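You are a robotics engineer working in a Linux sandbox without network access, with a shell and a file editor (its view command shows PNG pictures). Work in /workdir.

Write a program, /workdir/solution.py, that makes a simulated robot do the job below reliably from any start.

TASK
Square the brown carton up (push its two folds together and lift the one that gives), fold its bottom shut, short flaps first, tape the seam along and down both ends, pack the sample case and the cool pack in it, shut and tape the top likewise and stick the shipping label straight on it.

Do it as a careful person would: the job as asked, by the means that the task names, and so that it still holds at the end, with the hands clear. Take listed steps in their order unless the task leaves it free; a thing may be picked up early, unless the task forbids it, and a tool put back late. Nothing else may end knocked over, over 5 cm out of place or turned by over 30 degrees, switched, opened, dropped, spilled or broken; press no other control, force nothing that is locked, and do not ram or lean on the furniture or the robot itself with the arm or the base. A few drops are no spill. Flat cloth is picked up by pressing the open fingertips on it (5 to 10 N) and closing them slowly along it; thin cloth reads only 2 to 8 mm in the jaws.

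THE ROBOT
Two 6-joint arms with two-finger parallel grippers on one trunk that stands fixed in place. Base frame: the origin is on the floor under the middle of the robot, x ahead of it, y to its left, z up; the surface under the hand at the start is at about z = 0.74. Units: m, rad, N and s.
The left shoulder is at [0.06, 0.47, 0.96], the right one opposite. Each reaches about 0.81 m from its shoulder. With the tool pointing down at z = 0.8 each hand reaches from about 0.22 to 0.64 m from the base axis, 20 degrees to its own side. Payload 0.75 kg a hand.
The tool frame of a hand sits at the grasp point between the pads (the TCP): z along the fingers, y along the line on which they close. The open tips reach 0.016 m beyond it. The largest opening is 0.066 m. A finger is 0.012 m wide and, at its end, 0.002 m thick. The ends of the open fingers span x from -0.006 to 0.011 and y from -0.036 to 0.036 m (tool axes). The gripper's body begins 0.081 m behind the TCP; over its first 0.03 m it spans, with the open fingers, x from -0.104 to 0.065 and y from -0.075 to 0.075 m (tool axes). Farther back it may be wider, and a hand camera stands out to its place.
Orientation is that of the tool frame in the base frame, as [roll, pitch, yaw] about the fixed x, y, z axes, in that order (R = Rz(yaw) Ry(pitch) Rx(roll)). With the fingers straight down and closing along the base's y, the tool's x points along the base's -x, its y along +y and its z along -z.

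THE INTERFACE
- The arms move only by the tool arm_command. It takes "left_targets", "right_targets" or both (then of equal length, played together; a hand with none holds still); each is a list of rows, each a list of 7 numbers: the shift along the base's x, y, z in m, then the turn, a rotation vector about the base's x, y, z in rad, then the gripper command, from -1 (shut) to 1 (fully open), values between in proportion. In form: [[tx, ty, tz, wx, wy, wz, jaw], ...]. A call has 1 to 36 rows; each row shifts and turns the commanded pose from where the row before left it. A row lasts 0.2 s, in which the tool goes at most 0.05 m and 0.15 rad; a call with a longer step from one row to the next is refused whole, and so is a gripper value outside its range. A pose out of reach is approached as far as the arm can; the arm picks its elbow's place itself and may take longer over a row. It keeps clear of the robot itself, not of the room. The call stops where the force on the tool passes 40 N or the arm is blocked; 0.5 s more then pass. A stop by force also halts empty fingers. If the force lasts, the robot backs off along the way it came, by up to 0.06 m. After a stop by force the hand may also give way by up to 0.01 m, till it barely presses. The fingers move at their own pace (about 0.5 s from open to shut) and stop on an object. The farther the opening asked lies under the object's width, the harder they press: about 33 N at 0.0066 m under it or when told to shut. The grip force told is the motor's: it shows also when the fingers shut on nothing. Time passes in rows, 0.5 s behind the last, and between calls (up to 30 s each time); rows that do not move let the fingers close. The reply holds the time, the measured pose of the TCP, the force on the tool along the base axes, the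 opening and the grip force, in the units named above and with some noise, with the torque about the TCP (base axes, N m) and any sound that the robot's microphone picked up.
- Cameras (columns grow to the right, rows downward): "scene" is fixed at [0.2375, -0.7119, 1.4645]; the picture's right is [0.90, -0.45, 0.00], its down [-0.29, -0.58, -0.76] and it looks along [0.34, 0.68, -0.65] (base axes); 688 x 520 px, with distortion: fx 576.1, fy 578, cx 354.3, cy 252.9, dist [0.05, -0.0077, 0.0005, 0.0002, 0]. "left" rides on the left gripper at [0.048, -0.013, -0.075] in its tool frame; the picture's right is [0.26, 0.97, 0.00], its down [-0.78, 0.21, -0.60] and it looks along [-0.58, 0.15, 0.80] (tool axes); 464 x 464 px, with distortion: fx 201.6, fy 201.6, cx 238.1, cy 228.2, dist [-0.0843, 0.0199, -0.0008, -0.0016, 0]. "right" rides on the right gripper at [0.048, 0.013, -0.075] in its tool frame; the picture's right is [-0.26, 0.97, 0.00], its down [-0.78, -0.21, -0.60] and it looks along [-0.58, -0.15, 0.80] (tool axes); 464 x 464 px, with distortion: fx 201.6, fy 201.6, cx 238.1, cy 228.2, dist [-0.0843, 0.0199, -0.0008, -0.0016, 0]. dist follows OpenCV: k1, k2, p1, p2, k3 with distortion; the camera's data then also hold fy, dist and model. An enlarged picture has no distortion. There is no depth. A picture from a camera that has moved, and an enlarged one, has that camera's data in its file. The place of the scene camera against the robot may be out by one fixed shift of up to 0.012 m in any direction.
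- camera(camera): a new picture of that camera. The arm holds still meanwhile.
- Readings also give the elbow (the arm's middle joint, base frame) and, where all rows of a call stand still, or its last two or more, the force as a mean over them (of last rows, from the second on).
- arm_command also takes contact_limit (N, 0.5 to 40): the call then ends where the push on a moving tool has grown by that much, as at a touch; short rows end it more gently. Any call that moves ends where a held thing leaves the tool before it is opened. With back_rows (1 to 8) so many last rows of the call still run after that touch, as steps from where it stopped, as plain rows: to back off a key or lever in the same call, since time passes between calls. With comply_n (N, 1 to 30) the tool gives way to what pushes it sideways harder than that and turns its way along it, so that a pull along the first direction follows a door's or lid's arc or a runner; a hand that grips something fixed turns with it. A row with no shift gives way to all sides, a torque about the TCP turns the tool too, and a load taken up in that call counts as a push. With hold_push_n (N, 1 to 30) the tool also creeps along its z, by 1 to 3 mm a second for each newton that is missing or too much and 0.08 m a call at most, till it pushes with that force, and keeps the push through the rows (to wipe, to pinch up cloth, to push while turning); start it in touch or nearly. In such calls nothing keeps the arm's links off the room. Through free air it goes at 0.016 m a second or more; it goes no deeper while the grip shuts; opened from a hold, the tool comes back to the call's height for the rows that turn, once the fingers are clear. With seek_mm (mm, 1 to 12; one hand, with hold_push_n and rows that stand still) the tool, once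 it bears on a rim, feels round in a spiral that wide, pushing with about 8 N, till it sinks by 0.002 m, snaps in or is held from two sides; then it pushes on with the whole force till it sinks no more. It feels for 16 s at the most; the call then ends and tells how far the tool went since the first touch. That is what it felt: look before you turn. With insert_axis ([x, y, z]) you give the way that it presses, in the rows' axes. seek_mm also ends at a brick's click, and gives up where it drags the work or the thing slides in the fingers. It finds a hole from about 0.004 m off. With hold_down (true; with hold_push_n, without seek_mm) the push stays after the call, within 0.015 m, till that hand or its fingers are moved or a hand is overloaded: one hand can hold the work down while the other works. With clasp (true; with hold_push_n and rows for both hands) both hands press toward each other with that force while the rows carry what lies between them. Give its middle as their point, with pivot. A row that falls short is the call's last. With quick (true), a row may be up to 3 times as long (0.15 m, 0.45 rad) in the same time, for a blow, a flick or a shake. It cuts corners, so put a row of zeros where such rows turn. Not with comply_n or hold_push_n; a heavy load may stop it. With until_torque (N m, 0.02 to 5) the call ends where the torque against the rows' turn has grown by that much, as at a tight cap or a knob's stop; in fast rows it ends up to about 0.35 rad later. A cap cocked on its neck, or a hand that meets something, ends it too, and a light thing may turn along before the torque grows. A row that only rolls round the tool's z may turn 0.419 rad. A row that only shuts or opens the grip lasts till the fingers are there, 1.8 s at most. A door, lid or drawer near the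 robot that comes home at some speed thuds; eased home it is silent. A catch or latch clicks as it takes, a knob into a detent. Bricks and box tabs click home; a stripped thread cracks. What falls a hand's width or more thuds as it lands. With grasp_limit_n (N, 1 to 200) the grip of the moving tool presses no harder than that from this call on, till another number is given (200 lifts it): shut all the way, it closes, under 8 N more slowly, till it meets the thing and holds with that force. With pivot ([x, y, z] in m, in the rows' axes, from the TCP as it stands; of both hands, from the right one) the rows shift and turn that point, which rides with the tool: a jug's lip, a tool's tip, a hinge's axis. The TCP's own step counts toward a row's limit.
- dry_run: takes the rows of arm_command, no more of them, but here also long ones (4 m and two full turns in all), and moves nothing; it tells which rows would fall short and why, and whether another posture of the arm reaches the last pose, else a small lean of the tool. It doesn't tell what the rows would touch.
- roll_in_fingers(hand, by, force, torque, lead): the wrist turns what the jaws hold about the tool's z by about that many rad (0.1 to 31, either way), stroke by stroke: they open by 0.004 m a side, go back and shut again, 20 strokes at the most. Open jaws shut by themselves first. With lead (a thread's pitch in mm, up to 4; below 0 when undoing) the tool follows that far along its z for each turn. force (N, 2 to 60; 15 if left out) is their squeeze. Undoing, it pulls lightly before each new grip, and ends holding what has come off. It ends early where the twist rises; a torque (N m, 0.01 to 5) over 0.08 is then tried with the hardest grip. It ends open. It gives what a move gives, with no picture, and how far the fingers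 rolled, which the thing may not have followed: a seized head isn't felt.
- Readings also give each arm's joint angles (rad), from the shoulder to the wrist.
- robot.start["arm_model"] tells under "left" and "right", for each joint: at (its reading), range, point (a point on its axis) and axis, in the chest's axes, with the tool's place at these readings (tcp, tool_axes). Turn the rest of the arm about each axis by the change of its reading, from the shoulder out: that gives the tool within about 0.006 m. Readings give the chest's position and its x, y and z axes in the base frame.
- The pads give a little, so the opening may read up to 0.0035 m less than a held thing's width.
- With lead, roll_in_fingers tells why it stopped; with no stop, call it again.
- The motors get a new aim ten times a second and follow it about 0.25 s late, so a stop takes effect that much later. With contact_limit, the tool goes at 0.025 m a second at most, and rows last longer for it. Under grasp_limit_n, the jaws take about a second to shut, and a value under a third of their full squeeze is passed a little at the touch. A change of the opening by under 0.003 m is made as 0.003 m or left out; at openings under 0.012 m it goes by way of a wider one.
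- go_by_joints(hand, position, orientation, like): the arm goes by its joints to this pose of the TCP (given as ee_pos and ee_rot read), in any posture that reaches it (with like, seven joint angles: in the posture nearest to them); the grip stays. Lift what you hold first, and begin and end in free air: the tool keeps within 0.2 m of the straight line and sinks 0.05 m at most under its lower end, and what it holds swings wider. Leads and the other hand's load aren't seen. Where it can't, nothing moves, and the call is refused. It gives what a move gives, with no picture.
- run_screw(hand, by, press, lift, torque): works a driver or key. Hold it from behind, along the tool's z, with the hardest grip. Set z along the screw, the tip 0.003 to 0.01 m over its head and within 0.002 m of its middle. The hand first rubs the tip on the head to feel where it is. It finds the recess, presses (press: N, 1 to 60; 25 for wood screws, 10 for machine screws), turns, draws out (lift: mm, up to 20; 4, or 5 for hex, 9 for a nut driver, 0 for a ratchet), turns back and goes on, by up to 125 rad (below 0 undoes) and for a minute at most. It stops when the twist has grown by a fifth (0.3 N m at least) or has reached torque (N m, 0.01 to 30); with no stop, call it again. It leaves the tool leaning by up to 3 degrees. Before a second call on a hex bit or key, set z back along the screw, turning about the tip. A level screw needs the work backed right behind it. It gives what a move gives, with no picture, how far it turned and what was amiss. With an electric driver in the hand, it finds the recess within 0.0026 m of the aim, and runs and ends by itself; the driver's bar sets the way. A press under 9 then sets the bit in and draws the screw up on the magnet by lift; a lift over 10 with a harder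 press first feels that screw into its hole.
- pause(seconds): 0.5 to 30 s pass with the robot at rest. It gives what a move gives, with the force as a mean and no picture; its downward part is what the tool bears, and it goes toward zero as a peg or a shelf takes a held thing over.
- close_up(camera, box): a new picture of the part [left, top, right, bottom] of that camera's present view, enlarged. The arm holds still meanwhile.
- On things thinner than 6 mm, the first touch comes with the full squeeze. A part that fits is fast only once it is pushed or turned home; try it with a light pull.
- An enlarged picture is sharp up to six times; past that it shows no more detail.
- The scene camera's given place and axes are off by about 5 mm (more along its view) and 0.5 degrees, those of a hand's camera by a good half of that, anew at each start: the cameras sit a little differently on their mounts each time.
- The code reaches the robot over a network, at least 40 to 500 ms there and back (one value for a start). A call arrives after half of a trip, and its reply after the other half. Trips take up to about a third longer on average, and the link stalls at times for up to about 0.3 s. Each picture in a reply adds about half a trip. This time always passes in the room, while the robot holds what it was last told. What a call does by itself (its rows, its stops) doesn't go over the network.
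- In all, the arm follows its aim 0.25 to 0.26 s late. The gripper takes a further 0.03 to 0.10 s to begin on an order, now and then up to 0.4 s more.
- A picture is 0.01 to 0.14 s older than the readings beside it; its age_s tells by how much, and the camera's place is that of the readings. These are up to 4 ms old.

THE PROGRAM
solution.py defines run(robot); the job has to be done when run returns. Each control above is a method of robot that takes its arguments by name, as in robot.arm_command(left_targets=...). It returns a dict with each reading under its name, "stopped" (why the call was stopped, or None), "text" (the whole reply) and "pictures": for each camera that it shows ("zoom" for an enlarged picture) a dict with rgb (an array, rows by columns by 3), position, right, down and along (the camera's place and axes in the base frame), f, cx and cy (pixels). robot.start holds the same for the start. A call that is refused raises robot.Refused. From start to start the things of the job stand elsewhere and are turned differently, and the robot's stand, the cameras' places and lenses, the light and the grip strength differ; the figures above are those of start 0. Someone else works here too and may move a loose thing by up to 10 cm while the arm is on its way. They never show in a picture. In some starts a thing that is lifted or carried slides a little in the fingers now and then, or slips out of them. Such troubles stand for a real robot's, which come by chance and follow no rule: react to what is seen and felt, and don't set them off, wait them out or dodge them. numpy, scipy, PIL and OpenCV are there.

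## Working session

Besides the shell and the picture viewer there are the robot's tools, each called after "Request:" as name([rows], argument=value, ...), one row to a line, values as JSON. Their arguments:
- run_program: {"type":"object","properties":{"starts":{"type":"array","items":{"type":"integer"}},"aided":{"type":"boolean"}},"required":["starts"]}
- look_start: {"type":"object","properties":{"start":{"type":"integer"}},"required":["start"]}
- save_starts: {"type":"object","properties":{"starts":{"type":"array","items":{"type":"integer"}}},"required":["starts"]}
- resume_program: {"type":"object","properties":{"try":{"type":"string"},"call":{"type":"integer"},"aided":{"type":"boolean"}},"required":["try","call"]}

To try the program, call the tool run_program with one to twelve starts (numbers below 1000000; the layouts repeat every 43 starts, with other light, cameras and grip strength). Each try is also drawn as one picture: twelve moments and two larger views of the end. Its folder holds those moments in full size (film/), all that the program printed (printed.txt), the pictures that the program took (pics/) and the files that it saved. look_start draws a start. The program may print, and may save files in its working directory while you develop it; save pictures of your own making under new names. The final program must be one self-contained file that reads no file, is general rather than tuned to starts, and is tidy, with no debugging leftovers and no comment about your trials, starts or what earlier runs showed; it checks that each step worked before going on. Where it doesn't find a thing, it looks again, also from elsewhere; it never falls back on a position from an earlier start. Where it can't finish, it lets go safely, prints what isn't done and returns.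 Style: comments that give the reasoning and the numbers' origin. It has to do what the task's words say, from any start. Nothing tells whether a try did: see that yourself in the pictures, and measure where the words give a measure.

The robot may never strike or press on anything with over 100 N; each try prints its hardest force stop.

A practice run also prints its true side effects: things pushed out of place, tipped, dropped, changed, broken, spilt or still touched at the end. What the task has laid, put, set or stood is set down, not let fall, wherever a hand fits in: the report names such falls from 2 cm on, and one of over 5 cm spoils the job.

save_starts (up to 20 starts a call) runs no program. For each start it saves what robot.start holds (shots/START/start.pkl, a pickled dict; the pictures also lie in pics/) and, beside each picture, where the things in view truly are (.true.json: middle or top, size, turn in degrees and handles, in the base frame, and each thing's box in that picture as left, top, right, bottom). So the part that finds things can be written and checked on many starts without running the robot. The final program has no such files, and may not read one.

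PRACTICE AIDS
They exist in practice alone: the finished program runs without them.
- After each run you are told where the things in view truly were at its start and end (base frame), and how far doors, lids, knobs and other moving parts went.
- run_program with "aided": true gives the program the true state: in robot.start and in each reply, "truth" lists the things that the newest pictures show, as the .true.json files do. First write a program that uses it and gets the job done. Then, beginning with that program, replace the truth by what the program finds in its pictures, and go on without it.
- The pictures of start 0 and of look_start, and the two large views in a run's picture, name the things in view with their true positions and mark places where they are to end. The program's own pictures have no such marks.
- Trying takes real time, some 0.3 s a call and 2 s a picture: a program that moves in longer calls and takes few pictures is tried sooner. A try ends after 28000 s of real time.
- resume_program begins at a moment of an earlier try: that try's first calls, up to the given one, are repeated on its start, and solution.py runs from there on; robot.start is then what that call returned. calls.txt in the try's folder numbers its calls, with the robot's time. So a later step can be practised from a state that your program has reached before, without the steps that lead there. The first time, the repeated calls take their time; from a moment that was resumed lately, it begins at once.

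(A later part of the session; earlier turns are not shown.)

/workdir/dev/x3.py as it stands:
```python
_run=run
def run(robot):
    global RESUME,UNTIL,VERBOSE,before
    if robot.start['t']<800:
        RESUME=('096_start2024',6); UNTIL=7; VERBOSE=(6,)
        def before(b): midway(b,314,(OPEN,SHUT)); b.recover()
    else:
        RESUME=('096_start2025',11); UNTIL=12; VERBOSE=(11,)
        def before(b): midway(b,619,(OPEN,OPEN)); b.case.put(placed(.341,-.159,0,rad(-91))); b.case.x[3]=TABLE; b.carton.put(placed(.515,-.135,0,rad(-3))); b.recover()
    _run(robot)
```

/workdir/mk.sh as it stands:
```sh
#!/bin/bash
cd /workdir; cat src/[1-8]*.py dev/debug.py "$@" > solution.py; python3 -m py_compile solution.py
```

```bash
cd /workdir && cat src/50_carton.py src/60_flaps.py src/75_label.py
```

```text
# ---------------------------------------------------------------- opening, turning and shifting the carton

# Where the carton is closed and taped, its seam pointing at the robot: farther off the gun does not reach the far
# wall, nearer by it has no room between the near wall and the trunk.
BENCH = placed(0.385, -0.135, TABLE, rad(-2))
# There, but turned so that each hand can come straight at one of its ends.
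ASKEW = placed(0.375, -0.13, TABLE, rad(-75))
# The crease about which the right wall rises, in the axes of the flat carton.
HINGE = V(0.1, 0, 0.004)
# Where the flat carton is pressed on to drag it: in its middle, and 3 cm inside its right end.
FLAT_MIDDLE, FLAT_END = WIDTH / 2, 0.22
# How the carton is opened: its corner angle, the left hand's push, the right one's toward it and along the wall (N).
OPENING = ((2, 6, 8, 0), (10, 13, 15, 0), (22, 11, 13, 0), (40, 4, 5, 2), (48, 2, 2, 4), (80, 2, 2, 4), (92, 3, 2, 7))


def left_stop(roll, x, z, corner, force=0):
    """The shut left fingers as a stop at the left fold, in the axes of the flat carton. They lean out of the way
    of the wall as that rises, and push a little downward so as not to ride over the fold."""
    tilt = np.interp(corner, (40, 80, 92), (20, 40, 50))
    return tip_at(V(x, 0, z), rx(rad(roll)) @ lean(tilt, 0, -1), SHUT, force * V(1, 0, -0.2))


def claw_at(x, z, push=ZERO):
    """The outer finger of the open right hand at the right fold. It leans, as the fold opens only under an edge."""
    R = lean(22, 180) @ rz(-SQUARE)
    return tip_at(V(x, 0, z) - 0.033 * R[:, 1] * np.sign(R[0, 1]), R, OPEN, push)


def lifting(hinge, corner, slide=0, squeeze=0, down=0, beyond=0):
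    """The claw on the arc of the right fold: it pushes toward the left fold, and along the wall to stay hooked in."""
    wall = V(np.cos(rad(corner)), 0, np.sin(rad(corner)))
    x, _, z = hinge + slide * X + (WIDTH + beyond) * wall
    return claw_at(x, z, -squeeze * unit(LENGTH * X + WIDTH * wall) - down * wall)


def squaring_ways(slide, corner):
    """The ways that each hand may take if the carton slides this far to make room for the left one."""
    stops = ((-0.12, 0.09, corner), (-0.118, 0.002, corner), (slide - 0.115, 0.016, 92), (slide - 0.13, 0.05, 90), (slide - 0.17, 0.12, 86))
    outside = lifting(HINGE + 0.02 * X, corner)
    return dict(left={roll: [left_stop(roll, *stop) for stop in stops] for roll in (0, -16, 16)},
                right={0: [outside.but(shift=0.08 * Z), outside.but(shift=-0.007 * Z), lifting(HINGE, max(corner, 40)),
                           lifting(HINGE, 92, slide), lifting(HINGE, 134, slide)]})


def turning_path(start, end, corners, lift):
    """Poses from one stance to another; in between, the corners keep so far off the table, and clear of the trunk."""
    between = [start.toward(end, f) for f in np.linspace(0, 1, 7)]
    return [start] + [pose.but(shift=V(max(0, TRUNK_FRONT - x), 0, TABLE + lift - z))
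                      for pose in between for x, _, z in [(pose @ corners).min(0)]] + [end]


class CartonWork(Cell):

    def take_stock(self):
        """After a mishap, see from several sides which state the carton is in."""
        carton, views, fits = self.carton, [self.view(name) for name in CAMERAS], []
        for h in HANDS:
            if not self.arm[h].held:
                views += filter(None, [self.view_from_elsewhere(h, carton.pose.p, 0.35)])
                self.rest(h)
        for state in carton.variants():
            carton.state = state
            fits.append((self.measure(carton, views), carton.state))
        # A later variant has more freedom, so it has to fit clearly better.
        best = max(share for share, _ in fits)
        carton.state = next(state for share, state in fits if share >= best - 0.03)
        if best:
            carton.former = []

    def clearance(self, spots):
        """How far the carton would be from the other things at these spots; what is lower than 15 mm does not count."""
        outline = np.vstack([corners for _, corners in self.carton.shape(self.carton.x)])
        low, high = [f(self.carton.spot.inv() @ outline, 0) for f in (np.min, np.max)]
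        rim = V(*[(x, y, 0.015) for x in np.linspace(low[0], high[0], 7) for y in np.linspace(low[1], high[1], 7)])
        return self.gaps([(spot @ rim, np.zeros(len(rim))) for spot in spots], [self.carton]).min()

    def squaring_room(self, spot):
        """The margin that the hands have for squaring the carton at a spot, and the slide that gives it."""
        if self.gaps([(spot @ V((-0.118, 0, 0.015), (-0.13, 0, 0.015)), np.zeros(2))], [self.carton])[0] < 0.005:
            return -1, 0        # the left fingertips would not get down to the table
        return max(((min(max(self.rate(h, [spot @ pose for pose in way], [self.carton])[0] for way in ways.values())
                         for h, ways in squaring_ways(slide, deg(self.carton.x[3])).items()), slide) for slide in (0.08, 0.11, 0.04, 0)),
                   key=lambda t: min(t[0], 0.12))

    def lay_out(self):
        """Turn and drag the flat carton to where both hands have room to work on it, unless it lies there."""
        for _ in range(5):
            here = self.carton.spot
            best = (self.squaring_room(here)[0] + 0.04, here, here)
            turns = [placed(*here.p, yaw) for yaw in rad((-95, -85, -75)) if abs(yaw - here.yaw) > rad(7)]
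            turns = [turned for turned in turns if any(self.rate('right', [here @ pose for pose in way], [self.carton])[0] > 0
                                                       for way in self.dragging_ways(turned, FLAT_END).values())]
            routes = [(turned, placed(x, here.p[1] + dy, TABLE, turned.yaw)) for turned in [here] + turns
                      for x in np.arange(max(0.33, self.edge + 0.05), 0.44, 0.02) for dy in np.arange(-0.06, 0.07, 0.02)]
            for turned, spot in sorted(routes, key=lambda route: 3 * apart(here, route[0]) + apart(*route)):
                if best[0] < 0.13 and self.clearance(dense([here, turned, spot])[1:]) > min(0.005, self.clearance([here]) - 0.002):
                    best = max(best, (self.squaring_room(spot)[0] - 0.02 * (turned is not here), turned, spot), key=lambda t: t[0])
            _, turned, spot = best
            if spot is here:
                return
            self.drag(*((spot, FLAT_MIDDLE) if turned is here else (turned, FLAT_END)))

    def dragging_ways(self, spot, x):
        """The ways, in the carton's axes, on which the right hand may press it flat at x and take it to a spot."""
        here, corner = self.carton.spot, self.carton.x[3]
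        risen = WIDTH * V(np.cos(corner) - 1, 0, np.sin(corner))
        bearing = deg(np.arctan2(*(here @ (x * X) - self.arm['right'].shoulder)[1::-1]) - here.yaw)
        presses = [tip_at(V(x, y, 0.012), lean(tilt, bearing, -1), OPEN) for y in (0, -0.04) for tilt in (10, 25, 35)]
        return dict(enumerate([press.but(shift=risen + 0.085 * Z), press, here.inv() @ spot @ press] for press in presses))

    def drag(self, spot, x):
        """The fingertips grip card better than the table does, so it follows them: straight if they press on its
        middle, and round its middle if they press on its end."""
        carton, ways = self.carton, self.dragging_ways(spot, x)
        above, press, _ = ways[self.approach(carton, lambda: carton.spot, right=ways)['right']]
        self.settle(dict(right=carton.spot @ above.but(shift=-0.06 * Z)))
        self.confirm(carton)
        self.settle(dict(right=carton.spot @ press.but(shift=0.015 * Z)))
        press = press.but(shift=self.feel(dict(right=carton.spot @ press))['right'] * Z)
        self.bear(dict(right=[carton.spot.toward(spot, f) @ press.but(push=-12 * Z) for f in (0, 0.15, 0.4, 0.7, 1, 1)]), 7, jam=0.04)
        self.move(dict(right=[spot @ press, spot @ above]))
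        carton.put(spot)
        carton.expect(corner=(min(deg(carton.x[3]), 40), deg(carton.x[3]) / 3))
        self.find(carton)

    def square(self):
        """Push the two folds together and lift the right one, then fold it well over so that it springs back square."""
        carton = self.carton
        if carton.x[3] > rad(80):
            return
        if carton.x[3] < rad(12) or self.squaring_room(carton.spot)[0] < 0:
            self.lay_out()
        room, slide = self.squaring_room(carton.spot)
        if room < TIGHT:
            raise Trouble('there is no room to square the carton')
        roll = self.approach(carton, lambda: carton.spot, **squaring_ways(slide, deg(carton.x[3])))['left']
        spot, start, stop_at = carton.spot, max(2, deg(carton.x[3])), partial(left_stop, roll)
        outside = lifting(HINGE + 0.02 * X, start)

        def go(step, **ways):
            self.move({h: [spot @ pose for pose in way] for h, way in ways.items()}, step=step)

        def off(h, pose):
            return spot.inv() @ (self.read(h) @ (TIP * Z)) - pose @ (TIP * Z)

        def tips():
            return off('left', stop_at(0, 0, start)), off('right', claw_at(0, 0))

        def meet_fold(height):
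            """Nudge the carton against the left hand. More than a touch would bend the arm off the fold's height."""
            self.settle(dict(left=spot @ stop_at(-0.118, low, start), right=spot @ outside.but(shift=(height + 0.005) * Z)), step=0.008)
            rise = 0
            for x in (0.015, 0.008, 0.002, -0.002, -0.005, -0.008, -0.011, -0.014, -0.017):
                pose = lifting(HINGE + V(x, 0, height), start)
                go(0.005, right=[pose.but(shift=rise * Z)])
                lag = off('right', pose)
                rise -= 0.7 * lag[2]
                if x < 0 and lag[0] - tips()[0][0] - 0.118 > 0.0045:
                    return True
            return False

        def open_to(corners):
            ways = dict(left=[], right=[])
            for corner in corners:
                push, squeeze, down = [np.interp(max(corner, 2 * start - 4), *np.transpose(OPENING)[[0, k]]) for k in (1, 2, 3)]
                moved = slide * np.interp(corner, (max(40, start), 84), (0, 1))
                ways['left'].append(stop_at(x + moved, low + np.interp(corner, (40, 48, 80, 92), (0, 0.006, 0.01, 0.014)), corner, push))
                ways['right'].append(lifting(hinge, corner, moved, squeeze, down))
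            go(0.005 if corners[-1] < 30 else 0.01, **ways)

        # The folds are only 7 mm thick, so the hands feel for the table.
        self.settle(dict(left=spot @ stop_at(-0.118, 0.02, start), right=spot @ outside.but(shift=0.012 * Z)))
        self.confirm(carton)
        felt = self.feel(dict(left=spot @ stop_at(-0.118, 0, start), **dict(right=spot @ claw_at(0.265, 0)) if start < 6 else {}))
        low, height = felt['left'] + 0.0005, felt.get('right', 0) + 0.0005
        if max(abs(low), abs(height)) > 0.008:
            raise Trouble('the fingers did not come down on the table beside the carton')
        # Met above its hinge while the left one is met below, the right fold is the one that gives.
        for _ in range(5):
            go(0.008, left=[stop_at(-0.118, low + 0.008, start)], right=[outside.but(shift=(height + 0.012) * Z)])
            self.trim(*HANDS)
            if not meet_fold(height):
                height -= 0.003
                continue
            left, right = tips()
            x, hinge = left[0], V(right[0] - WIDTH * np.cos(rad(start)), 0, HINGE[2] + height)
            open_to([start, min(start + 8, 86), min(start + 20, 90)])
            # The folds come 6 mm closer as it opens, and more if it stood open; far more means that a tip has slid over.
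            closer = norm(left - right) - norm(np.subtract(*tips()))
            if closer > 0.018 + 0.03 * np.sin(rad(start)):
                raise Trouble('a fingertip has slid over its fold')
            if closer > 0.0035:
                break
            open_to([start])
            height += 0.002
        else:
            raise Trouble('neither fold gives')
        open_to([corner for corner in (40, 48, 56, 64, 72, 80, 86, 92) if corner > min(start + 20, 90)])
        # Once the left hand is gone, only the claw's weight on the upright wall keeps the carton from sliding away.
        hinge = hinge + off('right', lifting(hinge, 92, slide))[2] * Z
        go(0.005, right=[lifting(hinge, 94, slide, 2, 9)])
        go(0.015, left=squaring_ways(slide, start)['left'][roll][-2:] + [stop_at(slide - 0.22, 0.24, 60)],
           right=[lifting(hinge, corner, slide, 1, 8) for corner in (98, 103)])
        go(0.01, right=[lifting(hinge, corner, slide, 1, 5) for corner in (110, 118, 126, 134)])
        self.pause(8)       # the creases set with time
        go(0.01, right=[lifting(hinge, corner, slide, beyond=beyond) for corner, beyond in (
            (126, 0.002), (116, 0.003), (106, 0.004), (96, 0.006), (86, 0.012), (76, 0.03), (72, 0.08))])
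        carton.put(spot.but(shift=spot.R @ X * (slide - 0.007)))
        carton.expect(corner=(90, 20))
        if not self.look(carton) or abs(carton.x[3] - SQUARE) > rad(10):
            raise Trouble('the carton has not opened up square')

    def clasp(self, stance, spots, wall, lift=0.015):
        """Clasp the carton between the shut fingertips of both hands and take it into a stance, at most a quarter turn
        away, at the first of the spots that leaves the hands room. wall is the one that faces left."""
        carton = self.carton
        (box, half), = carton.bounds()
        corners = carton.pose.inv() @ box @ block(ZERO, half)
        outward = dict(left=OUTWARD[wall], right=-OUTWARD[wall])

        def path(spot):
            return turning_path(carton.pose, carton.frame(np.r_[spot.p[:2], spot.yaw, carton.x[3:]], stance), corners, lift)

        def clasps(h, spot):
            # The fingers point at the wall's middle and, half way through the turn, downward.
            n, poses = outward[h], path(spot)
            down = frame(n, x=-poses[len(poses) // 2].R[2])[:, 0]
            # The open tube is held off its middle, so that the squeeze works against its springing flat.
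            aside = -0.01 * Z if wall == LEFT else 0.006 * n[0] * Y
            for slant, swing, side in product((35, 25, 45), (0, -15, 15, -30, 30), (-1, 1)):
                toward = rot(n * rad(swing)) @ down
                R = frame(toward * np.sin(rad(slant)) - n * np.cos(rad(slant)), x=side * toward)
                if slant < 40 or side < 0:
                    yield tip_at(n * (REACH[wall] + BOARD / 2) + aside - leading_corner(R, n), R)

        def way(h, clasp, spot):
            clear, poses = clasp.but(shift=0.03 * outward[h]), path(spot)
            return [(poses[0] @ clear).but(shift=0.06 * Z), poses[0] @ clear] + [pose @ clasp for pose in poses[::2]] + [poses[-1] @ clear]

        best = (-np.inf, None, None)
        for spot in spots:
            if self.clearance([spot]) > min(0, self.clearance([carton.spot]) - 0.002):
                rated = {h: max(((self.rate(h, way(h, c, spot), [carton])[0], c) for c in clasps(h, spot)), key=lambda t: min(t[0], 0.15))
< truncated lines 244-330 >
...on's rim. A flap springs back by four tenths of the angle that it was folded to.

LONG_FLAP = dict(left=LEFT, right=RIGHT)


def on_flap(flap, angle, radius, R, force=0, gap=0, aside=ZERO, face=1):
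    """Shut fingertips on the outer (1) or inner face of a flap that is folded in by an angle, at a radius from its hinge."""
    n, a = OUTWARD[flap], rad(angle)
    hinge = n * REACH[flap] - BOARD * Z * (flap in (NEAR, FAR)) + aside
    along, out = Z * np.cos(a) - n * np.sin(a), face * (n * np.cos(a) + Z * np.sin(a))
    return touching(hinge + radius * along + out * (BOARD / 2 + gap), out, R, SHUT, -force * out)


def folding_force(angle):
    """A crease resists with up to 0.3 N m."""
    return np.interp(angle, (-20, 10, 40, 100, 137), (1, 2, 3.5, 5, 7))


def astride(flap, choice, angle, gap=0):
    """The open hand astride a short wall, the inner finger on its flap. Turned this way, the gripper stays outside
    the long flaps. At 128 degrees, shutting the jaws to 30 mm folds the flap on to 148."""
    tilt, side = choice
    R = lean(np.interp(angle, (40, 110), (42, tilt)), 180 * (flap == FAR)) @ rz(side * SQUARE)
    pose = on_flap(flap, angle, np.interp(angle, (85, 128), (0.045, 0.05)), R, folding_force(angle) * (not gap), gap)
    return pose.but(shift=-0.033 * R[:, 1] * np.sign(R[2, 1]), jaw=OPEN)


def on_near_flap(azimuth, angle, gap=0):
    """The sample case stops this flap at 116 degrees."""
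    angle = min(angle, 116)
    return on_flap(NEAR, angle, 0.045, lean(48, azimuth, -1), folding_force(angle) * (not gap), gap, 0.02 * Y)


def on_far_flap(tilt, angle, gap=0):
    R = lean(np.interp(angle, (0, 70), (tilt, 15)), 90) @ rz(-SQUARE)
    return on_flap(FAR, angle, 0.045, R, folding_force(angle) * (not gap), gap)


def on_long_flap(h, azimuth, angle, gap=0):
    R = lean(np.interp(angle, (-35, 90), (55, 40)), azimuth)
    return on_flap(LONG_FLAP[h], angle, np.interp(angle, (0, 90), (0.062, 0.05)), R, folding_force(angle) * (not gap), gap, -0.01 * X)


class FlapWork(CartonWork):

    def on_rim(self, **ways):
        return {h: [self.carton.rim @ pose for pose in way] for h, way in ways.items()}

    def splay(self):
        """Bend the long flaps outward: the gripper is wider than the room between them."""
        carton = self.carton
        if carton.upper[LEFT:].max() < -15:
            return

        def inside(h, R, angle, radius, force=0, gap=0):
            return on_flap(LONG_FLAP[h], -angle, radius, R, force, gap, -0.045 * X, face=-1)

        def way(h, R):
            start = -carton.upper[LONG_FLAP[h]]
            return [inside(h, R, start, 0.06, 0, 0.022).but(shift=0.06 * Z)] + [
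                inside(h, R, *s) for s in ((start, 0.06, 0, 0.022), (start / 2 + 10, 0.06, 1, 0.008), (30, 0.058, 2), (50, 0.055, 2),
                                           (68, 0.055, 3), (50, 0.06), (35, 0.07, 0, 0.005), (25, 0.14))]

        leans = dict(left=[(36, -65), (42, -65), (36, -50), (26, -65), (32, -90)], right=[(30, 90), (36, 75)])
        chosen = self.approach(carton, lambda: carton.rim, **{h: {c: way(h, lean(*c)) for c in leans[h]} for h in HANDS})
        ways = self.on_rim(**{h: way(h, lean(*chosen[h])) for h in HANDS})
        self.settle({h: ways[h][:2] for h in HANDS}, step=0.012)
        self.move({h: ways[h][2:6] for h in HANDS}, step=0.008)
        self.pause(6)
        self.move({h: ways[h][6:] for h in HANDS}, step=0.015)
        carton.expect(upper=((*carton.upper[:LEFT], -32, -32), (3, 3, 15, 15)))
        self.find(carton)
        if carton.upper[LEFT:].max() > -15:
            raise Trouble('a long flap has not been bent outward')

    def fold_short_flaps(self, on, choices, aside, last):
        """Both at once, so that the pushes cancel, and as deep as they go, so that they stay nearly shut.
        Tells the ways off them."""
        carton = self.carton
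        angles = (10, 25, 40, 55, 70, 85, 100, 115, last - 5, last)
        chosen = self.approach(carton, lambda: carton.rim, **{h: {
            c: [on[h](c, 0, 0.022).but(shift=aside[h]), on[h](c, 0, 0.022)] + [on[h](c, a) for a in angles[::3]] for c in choices[h]}
            for h in HANDS})
        self.settle(self.on_rim(**{h: [on[h](chosen[h], 0, 0.022)] for h in HANDS}))
        self.bear(self.on_rim(**{h: [on[h](chosen[h], a) for a in angles] for h in HANDS}), 5)
        return self.on_rim(**{h: [on[h](chosen[h], *s) for s in ((100, 0.001), (80, 0.01), (70, 0.03), (75, 0.09))] for h in HANDS})

    def fold_bottom_ends(self):
        """The long flaps pass over a short one only if that stays within 8 degrees of shut."""
        carton = self.carton
        self.bring(self.on_table(ASKEW), 0.025, 15)
        leaving = self.fold_short_flaps(dict(left=partial(astride, NEAR), right=partial(astride, FAR)),
                                        {h: list(product((26, 30), (1, -1))) for h in HANDS},
                                        dict(left=V(-0.02, 0, 0.04), right=V(0.02, 0, 0.04)), 128)
        deepest = {h: self.goal(h) for h in HANDS}
        self.move({h: [pose.but(jaw=jaw_for(width), push=-4 * Z) for width in (0.055, 0.045, 0.036, 0.029)]
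                   for h, pose in deepest.items()}, grasp_limit_n=14)
        self.pause(15)
        self.move({h: pose.but(push=ZERO) for h, pose in deepest.items()}, grasp_limit_n=200)
        self.move(leaving, step=0.012)
        carton.expect(corner=(90, 3), upper=((86, 86, 0, 0), (8, 8, 3, 3)))
        self.find(carton)
        if carton.upper[:LEFT].min() < 79:
            raise Trouble('a short flap stands open')

    def fold_long_flaps(self, hands, press):
        """Fold them shut and keep pressing on them. The hand that is not named holds the carton meanwhile."""
        carton = self.carton

        def way(h, azimuth):
            start = carton.upper[LONG_FLAP[h]]
            return [on_long_flap(h, azimuth, start, 0.05).but(shift=0.04 * Z), on_long_flap(h, azimuth, start, 0.02)] + [
                on_long_flap(h, azimuth, angle) for angle in np.linspace(start + 12, 88, 7)]

        azimuths = dict(left=(-75, -60), right=(90, 75))
        chosen = self.approach(carton, lambda: carton.rim, **{h: {a: way(h, a) for a in azimuths[h]} for h in hands})
        ways = self.on_rim(**{h: way(h, chosen[h]) for h in hands})
        self.settle({h: ways[h][1] for h in hands})
        self.bear({h: ways[h][2:] for h in hands}, 4)
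        self.move(self.on_rim(**{h: [on_long_flap(h, chosen[h], 90).but(push=-press * Z)] for h in hands}), step=0.005)
        for h in hands:
            if self.read(h).p[2] > self.goal(h).p[2] + 0.012:
                raise Trouble('the %s long flap does not shut' % h)
            carton.x[4 + LONG_FLAP[h]] = SQUARE

    def close_bottom(self):
        self.bring(self.on_table(BENCH))
        self.fold_long_flaps(HANDS, 8)
        self.leave_long_flaps()

    def close_top(self):
        """The near flap does not go deep enough to stay shut, so the left hand stays on it, and holds the carton by it."""
        carton = self.carton
        # The folding nudges it a centimetre to the right.
        self.bring(self.on_table(placed(*BENCH.p + 0.008 * Y, 0)))
        if carton.upper[:LEFT].min() > 79:      # an earlier attempt got as far as that
            self.fold_long_flaps(HANDS, 8)
            return self.leave_long_flaps()
        self.splay()
        splayed = carton.upper[LEFT:]
        leaving = self.fold_short_flaps(dict(left=on_near_flap, right=on_far_flap), dict(left=(-18, -26, -35), right=(25, 32, 40)),
                                        dict(left=V(-0.02, 0.02, 0.04), right=V(0.005, -0.06, 0.04)), 140)
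        self.move(dict(left=self.goal('left').but(push=-18 * Z)), step=0.005)
        self.pause(15)
        self.move(dict(right=leaving['right']), step=0.012)
        # While it is there, the left hand may bend the left flap out farther.
        carton.expect(upper=((110, 84, splayed[0] - 8, splayed[1]), (5, 5, 15, 5)))
        self.fold_long_flaps(['right'], 15)
        self.move(dict(left=leaving['left']), step=0.012)
        carton.expect(upper=((90, 90, splayed[0], 90), (2, 2, 10, 2)))
        self.fold_long_flaps(['left'], 8)
        self.leave_long_flaps()

    def leave_long_flaps(self):
        carton = self.carton
        self.pause(10)
        self.move(self.on_rim(**{h: [on_long_flap(h, 82 * -self.arm[h].side, *s) for s in ((70, 0.001), (50, 0.001), (35, 0.06))]
                                 for h in HANDS}), step=0.012)
        carton.expect(corner=(90, 1), upper=((86, 86, 50, 50), (2, 2, 15, 15)))
        self.find(carton)
        if carton.upper[LEFT:].min() < 30:
            raise Trouble('a long flap stands open')


# ---------------------------------------------------------------- the label

LABEL_CORNER = V(-0.049, 0.038, 0)
# Lengthwise on the left long flap, as the leaflet shows it, in the axes of the rim.
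LABEL_PLACE = placed(0, 0.02, BOARD / 2, 0)
PEELING = ((-0.005, 0.012), (-0.015, 0.03), (-0.03, 0.07), (-0.04, 0.11))
# The far end droops and lands first; drawing back as the hand sinks lays the rest without a buckle.
LAYING = ((0.013, 0.1), (0.013, 0.055), (0.012, 0.036), (0.005, 0.025), (0.001, 0.014))
# How it hangs from its corner, from where it would be if it were stiff.
DROOP = Pose(V(-0.006, 0.001, -0.015), rz(rad(2.7)) @ ry(rad(16)) @ rx(rad(14)))


def label_pinch(pitch, azimuth):
    """The left fingers above and below the label's near left corner, which overhangs the feeder."""
    return Pose(LABEL_CORNER, lean(90 - pitch, azimuth) @ rz(SQUARE), SHUT)


def peeling(pitch, azimuth):
    """The way to the label's corner and up with it, in its axes."""
    pinch = label_pinch(pitch, azimuth).but(jaw=jaw_for(0.03))
    back = pinch.but(shift=-0.04 * pinch.R[:, 2])
    return [back.but(shift=0.06 * Z), back, pinch] + [pinch.but(shift=V(x, 0, z), jaw=SHUT) for x, z in PEELING]


def dab(x, z, force=0):
    return LABEL_PLACE @ tip_at(V(x, 0, z + 0.002), lean(30, 90), SHUT, -force * Z)


class Labelling(Taping):
    peeled_by = None        # the left hand's way, while it holds the label
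    label_laid = label_pressed = False

    def see_label(self, expected, spread, views):
        """Where the label is, if it shows near its expected pose; spread is in its own axes."""
        fit = Fit(lambda d: self.label.shape_at(expected @ nudged(d)), np.zeros(6), spread, views)
        return expected @ nudged(fit.x) if fit.share > Label.least_share and fit.met > 20 else None

    def laying(self, grasp):
        return [self.carton.rim @ LABEL_PLACE @ grasp.but(shift=V(x, 0, z)) for x, z in LAYING]

    def peel_label(self):
        label = self.label
        pitch, azimuth = self.fetch('left', label, {(p, a): (peeling(p, a), self.laying(label_pinch(4, a)))
                                                    for a in (-75, -60, -45, -30) for p in (10, 16, 22)})
        self.settle(dict(left=label.pose @ peeling(pitch, azimuth)[1]))
        self.confirm(label, ('scene', 'left'))
        self.peeled_by = [label.pose @ pose for pose in peeling(pitch, azimuth)]
        self.settle(dict(left=self.peeled_by[2]), step=0.01)
        self.grip('left', SHUT, 20)
        self.hold('left', Label(label.name), label_pinch(4, azimuth), 0, point=LABEL_CORNER)
        self.move(dict(left=self.peeled_by[3:]), step=0.006)

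    def put_label_back(self):
        held = self.arm['left'].held
        if held and isinstance(held[0], Label):
            way = self.peeled_by[::-1]
            self.travel('left', way[0])
            self.move(dict(left=way[:-2]), step=0.006)
            self.release('left', 0.03)
            self.move(dict(left=way[-2:]), step=0.01)

    def lay_label(self):
        """The right hand pins the label's far end before the left one lets go."""
        carton, (_, grasp) = self.carton, self.arm['left'].held
        way = self.laying(grasp)
        self.travel('left', way[0], self.rate('left', way, [carton])[1])
        self.confirm(carton, ('scene', 'right'))
        self.settle(dict(left=self.laying(grasp)[1]))
        views, hanging = [self.view(name) for name in ('scene', 'right')], self.read('left') @ grasp.inv() @ DROOP
        seen = self.see_label(hanging, [0.008] * 3 + [0.15, 0.15, 0.2], views)
        if seen:        # it may have turned about the pinch; 2 degrees of that may be the picture's error
            turned = wrap(seen.yaw - hanging.yaw)
            grasp = Pose(grasp.p, rz(np.clip(turned, rad(-2), rad(2)) - turned) @ grasp.R, SHUT)
            self.settle(dict(left=self.laying(grasp)[1]))
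        elif self.see_label(self.label.pose, [0.005] * 3 + [0.02] * 3, views):
            self.release('left', 0.03)
            raise Trouble('the label has not come off its feeder')
        self.move(dict(left=self.laying(grasp)[2:]), step=0.004)
        way = [carton.rim @ pose for pose in (dab(0.045, 0.06), dab(0.045, 0))]
        self.travel('right', way[0], self.rate('right', way, [carton])[1])
        self.settle(dict(right=way[1].but(shift=0.015 * Z)))
        self.move(dict(right=[way[1], way[1].but(push=-6 * Z)]), step=0.005)
        self.release('left', 0.012)
        self.label_laid, pose = True, self.goal('left')
        self.move(dict(left=[pose.but(shift=-0.05 * pose.R[:, 2]), pose.but(shift=0.05 * Z - 0.1 * pose.R[:, 2])]), step=0.008)
        self.move(dict(right=[way[1], way[0]]), step=0.008)

    def press_label(self):
        """Stroking would drag the carton along, so the label is dabbed down strip by strip."""
        carton = self.carton
        self.approach(carton, lambda: carton.rim, right={0: [dab(0.045, 0.06), dab(0.045, 0), dab(-0.05, 0)]})
        self.settle(dict(right=carton.rim @ dab(0.03, 0.012)))
        way = [dab(x, z, force) for x in np.linspace(0.03, -0.05, 6) for z, force in ((0.008, 0), (0, 0), (0, 6), (0, 0), (0.008, 0))]
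        self.move(dict(right=[carton.rim @ pose for pose in way + [dab(-0.05, 0.08)]]), step=0.008)
        self.label_pressed = True

    def check_label(self):
        self.rest(*HANDS)
        self.find(self.carton)
        place, spread = self.carton.rim @ LABEL_PLACE, (0.015, 0.015, 0.001, 0.01, 0.01, 0.2)
        seen = self.see_label(place, spread, [self.view(name) for name in CAMERAS])
        for h in HANDS:
            if not seen:
                view = self.view_from_elsewhere(h, place.p, 0.25)
                seen = view and self.see_label(place, spread, [view])
                self.rest(h)
        if not seen or abs(wrap(seen.yaw - place.yaw)) > rad(6):
            raise Trouble('the label is not seen lying straight on the carton')

    def label_carton(self):
        if not self.label_laid:
            self.find(self.carton)
            if not self.arm['left'].held:
                self.peel_label()
            self.lay_label()
        if not self.label_pressed:
            self.press_label()
        self.check_label()
```

```bash
cd /workdir; ./mk.sh dev/cur.py dev/x3.py
```

```text
(no output)
```

Request:
resume_program(try="096_start2025", call=619, aided=true)

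```text
start 2025: the program ran to its end; ended at 1304 s after 72 calls; force stops 0; side effects: none; picture: runs/101_start2025/film.png
truly, at the start (base frame, m): brown carton middle [0.476, -0.159, 0.742], turned -106.0 degrees; sample case middle [0.501, 0.137, 0.771], turned -88.0 degrees; brown carton inside top [0.433, -0.147, 0.816], turned -106.0 degrees; cool pack middle [0.397, 0.132, 0.761], turned -88.0 degrees; shipping label middle [0.663, 0.128, 0.815], turned -112.0 degrees; brown carton front bottom flap middle [0.392, -0.135, 0.742], turned to 0.0 degrees (shut 90.0, open 0.0); brown carton left bottom flap middle [0.404, -0.104, 0.748], turned to 0.0 degrees (shut 90.0, open 0.0); brown carton back bottom flap middle [0.352, -0.274, 0.751], turned to 0.0 degrees (shut 90.0, open 0.0); brown carton left wall middle [0.485, -0.127, 0.748], turned to 2.0 degrees (shut 90.0, open 0.0); brown carton back wall middle [0.436, -0.298, 0.751], turned to 178.0 degrees (shut 90.0, open 0.0); brown carton left top flap middle [0.565, -0.15, 0.748], turned to 0.0 degrees (shut 90.0, open 0.0); brown carton front top flap middle [0.56, -0.183, 0.742], turned to 0.0 degrees (shut 90.0, open 0.0); brown carton back top flap middle [0.521, -0.322, 0.751], turned to 0.0 degrees (shut 90.0, open 0.0); cold goods tray middle [0.449, 0.134, 0.748], turned -88.0 degrees; red tape gun middle [0.535, -0.475, 0.769], turned -16.0 degrees
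truly, at the end (base frame, m): brown carton middle [0.515, -0.21, 0.792], turned 177.0 degrees; sample case middle [0.493, -0.163, 0.774], turned -3.0 degrees; brown carton inside top [0.519, -0.136, 0.748], turned 177.0 degrees; cool pack middle [0.504, -0.099, 0.764], turned 178.0 degrees; shipping label middle [0.663, 0.128, 0.815], turned -112.0 degrees; brown carton right top flap middle [0.41, -0.13, 0.876], turned to -0.3 degrees (shut 90.0, open 0.0); brown carton front top flap middle [0.514, -0.232, 0.872], turned to -37.5 degrees (shut 90.0, open 0.0); brown carton back top flap middle [0.519, -0.034, 0.869], turned to -46.3 degrees (shut 90.0, open 0.0); brown carton left top flap middle [0.623, -0.141, 0.876], turned to 0.6 degrees (shut 90.0, open 0.0); brown carton right wall middle [0.41, -0.13, 0.792], turned to 87.8 degrees (shut 90.0, open 0.0); brown carton back wall middle [0.518, -0.061, 0.792], turned to 92.2 degrees (shut 90.0, open 0.0); brown carton left wall middle [0.623, -0.141, 0.792], turned to 87.8 degrees (shut 90.0, open 0.0); brown carton right bottom flap middle [0.447, -0.131, 0.746], turned to 89.9 degrees (shut 90.0, open 0.0); brown carton front bottom flap middle [0.517, -0.173, 0.742], turned to 90.2 degrees (shut 90.0, open 0.0); brown carton back bottom flap middle [0.516, -0.098, 0.742], turned to 90.1 degrees (shut 90.0, open 0.0); brown carton left bottom flap middle [0.586, -0.14, 0.746], turned to 89.8 degrees (shut 90.0, open 0.0)
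truly, parts that move: brown carton front bottom flap turns from 90 (shut) to 0 (open) degrees: 0 at the start, 0 to 90.2 on the way, 90.2 at the end; brown carton left bottom flap turns from 90 (shut) to 0 (open) degrees: 0 at the start, 0 to 89.9 on the way, 89.8 at the end; brown carton back bottom flap turns from 90 (shut) to 0 (open) degrees: 0 at the start, 0 to 90.1 on the way, 90.1 at the end; brown carton left wall turns from 90 (shut) to 0 (open) degrees: 2 at the start, 2 to 87.8 on the way, 87.8 at the end; brown carton back wall turns from 90 (shut) to 0 (open) degrees: 178 at the start, 92.2 to 178 on the way, 92.2 at the end; brown carton left top flap turns from 90 (shut) to 0 (open) degrees: 0 at the start, 0 to 0.6 on the way, 0.6 at the end; brown carton front top flap turns from 90 (shut) to 0 (open) degrees: 0 at the start, -37.5 to 0 on the way, -37.5 at the end; brown carton back top flap turns from 90 (shut) to 0 (open) degrees: 0 at the start, -46.3 to 0 on the way, -46.3 at the end
```

Request:
resume_program(try="096_start2024", call=314, aided=true)

```text
start 2024: the program ran to its end; ended at 573 s after 62 calls; force stops 0; side effects: none; picture: runs/102_start2024/film.png
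truly, at the start (base frame, m): brown carton middle [0.416, -0.114, 0.742], turned -87.0 degrees; sample case middle [0.388, 0.117, 0.771], turned 177.0 degrees; brown carton inside top [0.371, -0.117, 0.816], turned -87.0 degrees; cool pack middle [0.394, 0.221, 0.761], turned 177.0 degrees; shipping label middle [0.615, 0.072, 0.815], turned -77.0 degrees; brown carton back bottom flap middle [0.337, -0.264, 0.751], turned to 0.0 degrees (shut 90.0, open 0.0); brown carton back wall middle [0.424, -0.259, 0.751], turned to 178.0 degrees (shut 90.0, open 0.0); brown carton front bottom flap middle [0.328, -0.12, 0.742], turned to 0.0 degrees (shut 90.0, open 0.0); brown carton left bottom flap middle [0.33, -0.087, 0.748], turned to 0.0 degrees (shut 90.0, open 0.0); brown carton left wall middle [0.414, -0.082, 0.748], turned to 2.0 degrees (shut 90.0, open 0.0); brown carton back top flap middle [0.512, -0.254, 0.751], turned to 0.0 degrees (shut 90.0, open 0.0); brown carton front top flap middle [0.503, -0.109, 0.742], turned to 0.0 degrees (shut 90.0, open 0.0); brown carton left top flap middle [0.497, -0.077, 0.748], turned to 0.0 degrees (shut 90.0, open 0.0); cold goods tray middle [0.391, 0.169, 0.748], turned 177.0 degrees; red tape gun middle [0.441, -0.491, 0.769], turned 16.0 degrees
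truly, at the end (base frame, m): brown carton middle [0.388, -0.203, 0.864], turned -3.0 degrees; sample case middle [0.388, 0.117, 0.771], turned 177.0 degrees; brown carton inside top [0.392, -0.129, 0.909], turned -3.0 degrees; cool pack middle [0.394, 0.221, 0.761], turned 177.0 degrees; shipping label middle [0.615, 0.072, 0.815], turned -77.0 degrees; brown carton front bottom flap middle [0.39, -0.166, 0.914], turned to 90.3 degrees (shut 90.0, open 0.0); brown carton left bottom flap middle [0.325, -0.127, 0.909], turned to 92.6 degrees (shut 90.0, open 0.0); brown carton left wall middle [0.288, -0.124, 0.864], turned to 87.4 degrees (shut 90.0, open 0.0); brown carton right bottom flap middle [0.465, -0.131, 0.91], turned to 91.6 degrees (shut 90.0, open 0.0); brown carton back bottom flap middle [0.4, -0.092, 0.914], turned to 90.4 degrees (shut 90.0, open 0.0); brown carton back wall middle [0.402, -0.055, 0.864], turned to 92.6 degrees (shut 90.0, open 0.0); brown carton front top flap middle [0.388, -0.203, 0.776], turned to -0.0 degrees (shut 90.0, open 0.0); cold goods tray middle [0.391, 0.169, 0.748], turned 177.0 degrees; brown carton right wall middle [0.502, -0.134, 0.864], turned to 87.4 degrees (shut 90.0, open 0.0); brown carton left top flap middle [0.288, -0.124, 0.78], turned to 0.0 degrees (shut 90.0, open 0.0); brown carton back top flap middle [0.402, -0.056, 0.776], turned to 1.9 degrees (shut 90.0, open 0.0)
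truly, parts that move: brown carton back bottom flap turns from 90 (shut) to 0 (open) degrees: 0 at the start, 0 to 90.4 on the way, 90.4 at the end; brown carton back wall turns from 90 (shut) to 0 (open) degrees: 178 at the start, 92.6 to 178 on the way, 92.6 at the end; brown carton front bottom flap turns from 90 (shut) to 0 (open) degrees: 0 at the start, 0 to 90.3 on the way, 90.3 at the end; brown carton left bottom flap turns from 90 (shut) to 0 (open) degrees: 0 at the start, 0 to 92.6 on the way, 92.6 at the end; brown carton left wall turns from 90 (shut) to 0 (open) degrees: 2 at the start, 2 to 87.4 on the way, 87.4 at the end; brown carton back top flap turns from 90 (shut) to 0 (open) degrees: 0 at the start, 0 to 1.9 on the way, 1.9 at the end; brown carton front top flap turns from 90 (shut) to 0 (open) degrees: 0 at the start, 0 to 0 on the way, -0 at the end; brown carton left top flap turns from 90 (shut) to 0 (open) degrees: 0 at the start, 0 to 0 on the way, 0 at the end
```

```bash
cd /workdir; grep -v "saw carton slrlr" runs/102_start2024/log.txt | cut -c1-130 | head -60; echo; grep -v "saw carton slrlr"  runs/101_start2025/log.txt | grep -v " mv " | cut -c1-150 | head -70
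```

```text
  RETRY 314 [0.24 0.25 0.25 0.25]
  [314]  |l[307 174 1037] e[0 0 0] F[3 -3 1] w66 |r[459 -484 1012] e[0 0 0] F[-5 2 -3] w26 C[388 -203 864] y-3 t90 bb:90 bt:1 bw:8
  [322] saw carton slrl 0.85/280 [396 -132] -3 [88 90 90 90 90] e[1 -3 -1] -0.2 | bb:90 bt:1 bw:87 fb:90 lb:92 rb:91 
  [322] saw carton slrl 0.85/279 [396 -132] -3 [88 90 90 87 90] e[1 -3 -1] -0.2 | bb:90 bt:1 bw:87 fb:90 lb:92 rb:91 
  [322] saw carton slrl 0.85/280 [396 -132] -3 [88 90 90 87 90] e[1 -3 -1] -0.2 | bb:90 bt:1 bw:87 fb:90 lb:92 rb:91 
  [322] saw carton slrl 0.83/273 [397 -132] -3 [88 90 90 77 88] e[2 -3 -1] -0.1 | bb:90 bt:1 bw:87 fb:90 lb:92 rb:91 
== 6 lay the tape gun aside (call 322, t 452, real 12)
  STOP 323 stopped in row 5 (right hand): the held thing left the tool; the commanded pose is now the measured one
  [323] heard: thud
Could not lay the tape gun aside: stopped in row 5 (right hand): the held thing left the tool; the commanded pose is now the measu
  RETRY 323 [0.02 0.25 0.25 0.25]
  [323]  |l[309 175 1039] e[0 0 0] F[1 -1 -1] w66 |r[462 -485 1033] e[0 0 0] F[1 -1 2] w0 C[388 -203 864] y-3 t90 bb:90 bt:1 bw:87
  MOVED tape gun [289 141]
  JUMP tape gun [293 138]
  [339] saw tape gun slr 0.00/0 0.96/104 [734 -356] -157 e[4 -3 0] 0.7
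Could not lay the tape gun aside: the right hand has no room to get at the tape gun.
  RETRY 339 [-0.6 -0.6 -0.6 -0.6]
  [339]  |l[308 176 1040] e[0 0 3] F[1 -1 -2] w66 |r[310 -356 1039] e[0 0 0] F[1 0 -3] w66 C[388 -203 864] y-3 t90 bb:90 bt:1 bw:8
  [352] saw tape gun slr 0.93/102 [734 -356] -157 e[4 -3 0] 0.8
Could not lay the tape gun aside: the right hand has no room to get at the tape gun.
  RETRY 352 [-0.6 -0.6 -0.6 -0.6]
  [352]  |l[310 179 1038] e[-1 1 0] F[3 -4 0] w66 |r[308 -351 1035] e[0 0 0] F[-3 -2 -2] w66 C[388 -203 864] y-3 t90 bb:90 bt:1 bw
  [365] saw tape gun slr 0.94/101 [735 -356] -157 e[5 -3 0] 0.8
Could not lay the tape gun aside: the right hand has no room to get at the tape gun.
  RETRY 365 [-0.6 -0.6 -0.6 -0.6]
  [365]  |l[310 172 1041] e[0 0 4] F[2 -1 -1] w66 |r[308 -356 1036] e[0 0 0] F[0 0 -2] w66 C[388 -203 864] y-3 t90 bb:90 bt:1 bw:8
== 7 tip the carton on its end (call 376, t 571, real 133)

  RETRY 619 [0.09 0.09 0.09 0.25]
  [619]  |l[310 174 1040] e[0 0 0] F[2 -3 0] w66 |r[316 -113 832] e[0 0 0] F[1 4 -1] w66 C[515 -210 792] y177 t90 bb:90 bt:-46 bw:87 fb:90 ft:-37 lb:8
  [631] MISSED carton slrlr 0.47/221 0.46/222 0.23/113 0.22/107 
== 11 pack the sample case (call 631, t 1211, real 24)
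  [634] saw sample case slr 1.00/62 [342 -159] -91 e[-1 0 0] -0.7
  [637] saw sample case rs 1.00/120 [342 -159] -90 e[-1 0 0] -0.4
  approach {'r': ((2, 3.141592653589793), 12)}
  [641] saw sample case rs 0.97/105 [342 -159] -91 e[-1 0 0] -0.8
  [652] held 0.80/82 d[0 0 1] [0 3 1] 
  [665] saw carton slr 0.91/258 [516 -136] -3 [92 1 1 -45 -38] e[0 0 0] -0.3 | bb:90 bt:-46 bw:87 fb:90 ft:-37 lb:89 rb:89 
  [668] saw sample case rs 0.96/97 [319 -108] -89 e[-2 1 1] -0.2
  approach {'r': ((0, 3.141592653589793), 10)}
  [671] saw sample case rs 0.95/115 [320 -108] -89 e[-1 1 1] -0.3
  [682] held 1.00/135 d[-2 0 -4] [0 0 0] 
  [690] saw sample case r 0.98/61 [491 -164] -3 e[-2 -1 2] -0.4
== 12 fold the top shut (call 691, t 1302, real 114)
```

```bash
cd /workdir && for f in runs/0[89]*/log.txt runs/10*/log.txt; do awk -v f=$f '/^== /{step=$2} /Could not/ && /(left the tool|not in the|slipped)/{print f, "step", step, substr($0,1,120)}' $f; done; sed -n '/^== 5/,/^== 6/p' runs/096_start2024/log.txt | grep -v "mv |" | tail -22 | cut -c1-140
```

```text
runs/082_start1010/log.txt step 3 Could not fold the bottom's short flaps: stopped in row 5 (right hand): the held thing left the tool; the commanded pose
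runs/082_start1024/log.txt step 6 Could not put the tape gun back: stopped in row 18 (right hand): the held thing left the tool; the commanded pose is now
runs/082_start1052/log.txt step 10 Could not pack the cool pack: stopped in row 3 (right hand): the held thing left the tool; the commanded pose is now the
runs/084_start1088/log.txt step 13 Could not tape the top: stopped in row 14 (right hand): the held thing left the tool; the commanded pose is now the meas
runs/084_start1088/log.txt step 13 Could not tape the top: the tape gun has slipped out of its plane.
runs/084_start1096/log.txt step 5 Could not tape the bottom: the tape gun has slipped out of its plane.
runs/084_start1096/log.txt step 5 Could not tape the bottom: the tape gun has slipped out of its plane.
runs/084_start1096/log.txt step 5 Could not tape the bottom: the tape gun has slipped out of its plane.
runs/084_start1096/log.txt step 5 Could not tape the bottom: the tape gun has slipped out of its plane.
runs/085_start1089/log.txt step 10 Could not pack the cool pack: stopped in row 7 (left hand): the held thing left the tool; the commanded pose is now the 
runs/085_start1096/log.txt step 5 Could not tape the bottom: the tape gun has slipped out of its plane.
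runs/085_start1096/log.txt step 5 Could not tape the bottom: the tape gun has slipped out of its plane.
runs/085_start1096/log.txt step 5 Could not tape the bottom: the tape gun has slipped out of its plane.
runs/085_start1096/log.txt step 5 Could not tape the bottom: stopped in row 2 (right hand): the held thing left the tool; the commanded pose is now the me
runs/085_start1104/log.txt step 5 Could not tape the bottom: the tape gun is not in the right hand.
runs/085_start1104/log.txt step 5 Could not tape the bottom: the tape gun has slipped out of its plane.
runs/092_start1075/log.txt step 11 Could not pack the sample case: stopped in row 1 (left hand): the held thing left the tool; the commanded pose is now th
runs/092_start1096/log.txt step 5 Could not tape the bottom: the tape gun is not in the right hand.
runs/092_start1104/log.txt step 5 Could not tape the bottom: the tape gun has slipped out of its plane.
runs/095_start1101/log.txt step 13 Could not tape the top: the tape gun is not in the right hand.
runs/096_start2024/log.txt step 6 Could not lay the tape gun aside: stopped in row 17 (right hand): the held thing left the tool; the commanded pose is no
runs/096_start2062/log.txt step 5 Could not tape the bottom: stopped in row 1 (right hand): the held thing left the tool; the commanded pose is now the me
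runs/100_start2025/log.txt step 11 Could not pack the sample case: the sample case is not in the right hand.
runs/100_start2025/log.txt step 11 Could not pack the sample case: the sample case is not in the right hand.
runs/100_start2025/log.txt step 11 Could not pack the sample case: the sample case is not in the right hand.
runs/100_start2025/log.txt step 11 Could not pack the sample case: the sample case is not in the right hand.
runs/102_start2024/log.txt step 6 Could not lay the tape gun aside: stopped in row 5 (right hand): the held thing left the tool; the commanded pose is now
  [293] mv est[-113 2 -13] s55 true[-120 1 -15] s55 o0/0 T0.49 w22 
  [294] mv est[-113 1 -15] s55 true[-122 0 -18] s54 o0/0 T0.51 w22 
  [295] held 0.74/89 d[0 0 0] [0 0 0] est[-114 1 -15] s54 true[-120 0 -18] s54 o0/0 T0.51 w22
  [295] FOUND idle0.38 est[-114 1 -15] s54 true[-120 0 -18] s54 o0/0 T0.51 w22
  [296] mv est[-111 -1 -12] s55 true[-120 -1 -18] s54 o-0/-1 T0.55 w22 
  [297] mv est[-105 -4 -7] s58 true[-119 -5 -20] s54 o-1/-1 T0.62 w22 
  [298] mv est[-101 -4 -3] s59 true[-119 -7 -21] s54 o-1/-1 T0.68 w23 
  [299] mv est[-96 -6 3] s62 true[-120 -7 -22] s55 o-2/-2 T0.67 w24 
  [300] mv est[-93 -6 10] s64 true[-121 -7 -21] s55 o-2/-2 T0.82 w24 
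  [301] mv est[-92 -3 19] s67 true[-121 -5 -18] s56 o-1/-1 T0.89 w25 
  [302] mv est[-86 -2 27] s69 true[-123 -2 -18] s55 o-0/-1 T1.05 w26 rip
  [303] mv est[-82 0 36] s71 true[-122 2 -17] s55 o1/-0 T1.15 w26 
  [304] mv est[-81 -1 20] s71 true[-121 1 -34] s54 o1/-0 T1.13 w27 rip
  [305] mv est[-80 1 8] s70 true[-120 2 -45] s54 o1/-0 T1.14 w27 rip
  [306] mv est[-78 -3 -3] s71 true[-121 0 -58] s53 o0/-1 T1.15 w27 
  [306] WALL 5.1 tw-18 sh[-1 0 -1] rips3 b[7 0 -3] est[-78 -3 -3] s71 true[-121 0 -58] s53 o0/-1 T1.15 w27
  [307] heard: snap
  [307] mv est[-70 0 -8] s59 true[-122 3 -54] s41 o1/-0 T0.81 w27 
  [308] mv est[-139 0 -49] s31 true[-192 11 -68] s17 o3/-0 T0.24 w26 
  [309] mv est[-134 0 85] s33 true[-188 12 65] s18 o3/-0 T0.24 w26 
  [313] saw carton sl 0.90/123 [395 -132] -3 [87 90 90 86 90] e[0 -3 -1] -0.2 | bb:90 bt:1 bw:87 fb:90 lb:92 rb:91 
== 6 lay the tape gun aside (call 313, t 439, real 1167)
```

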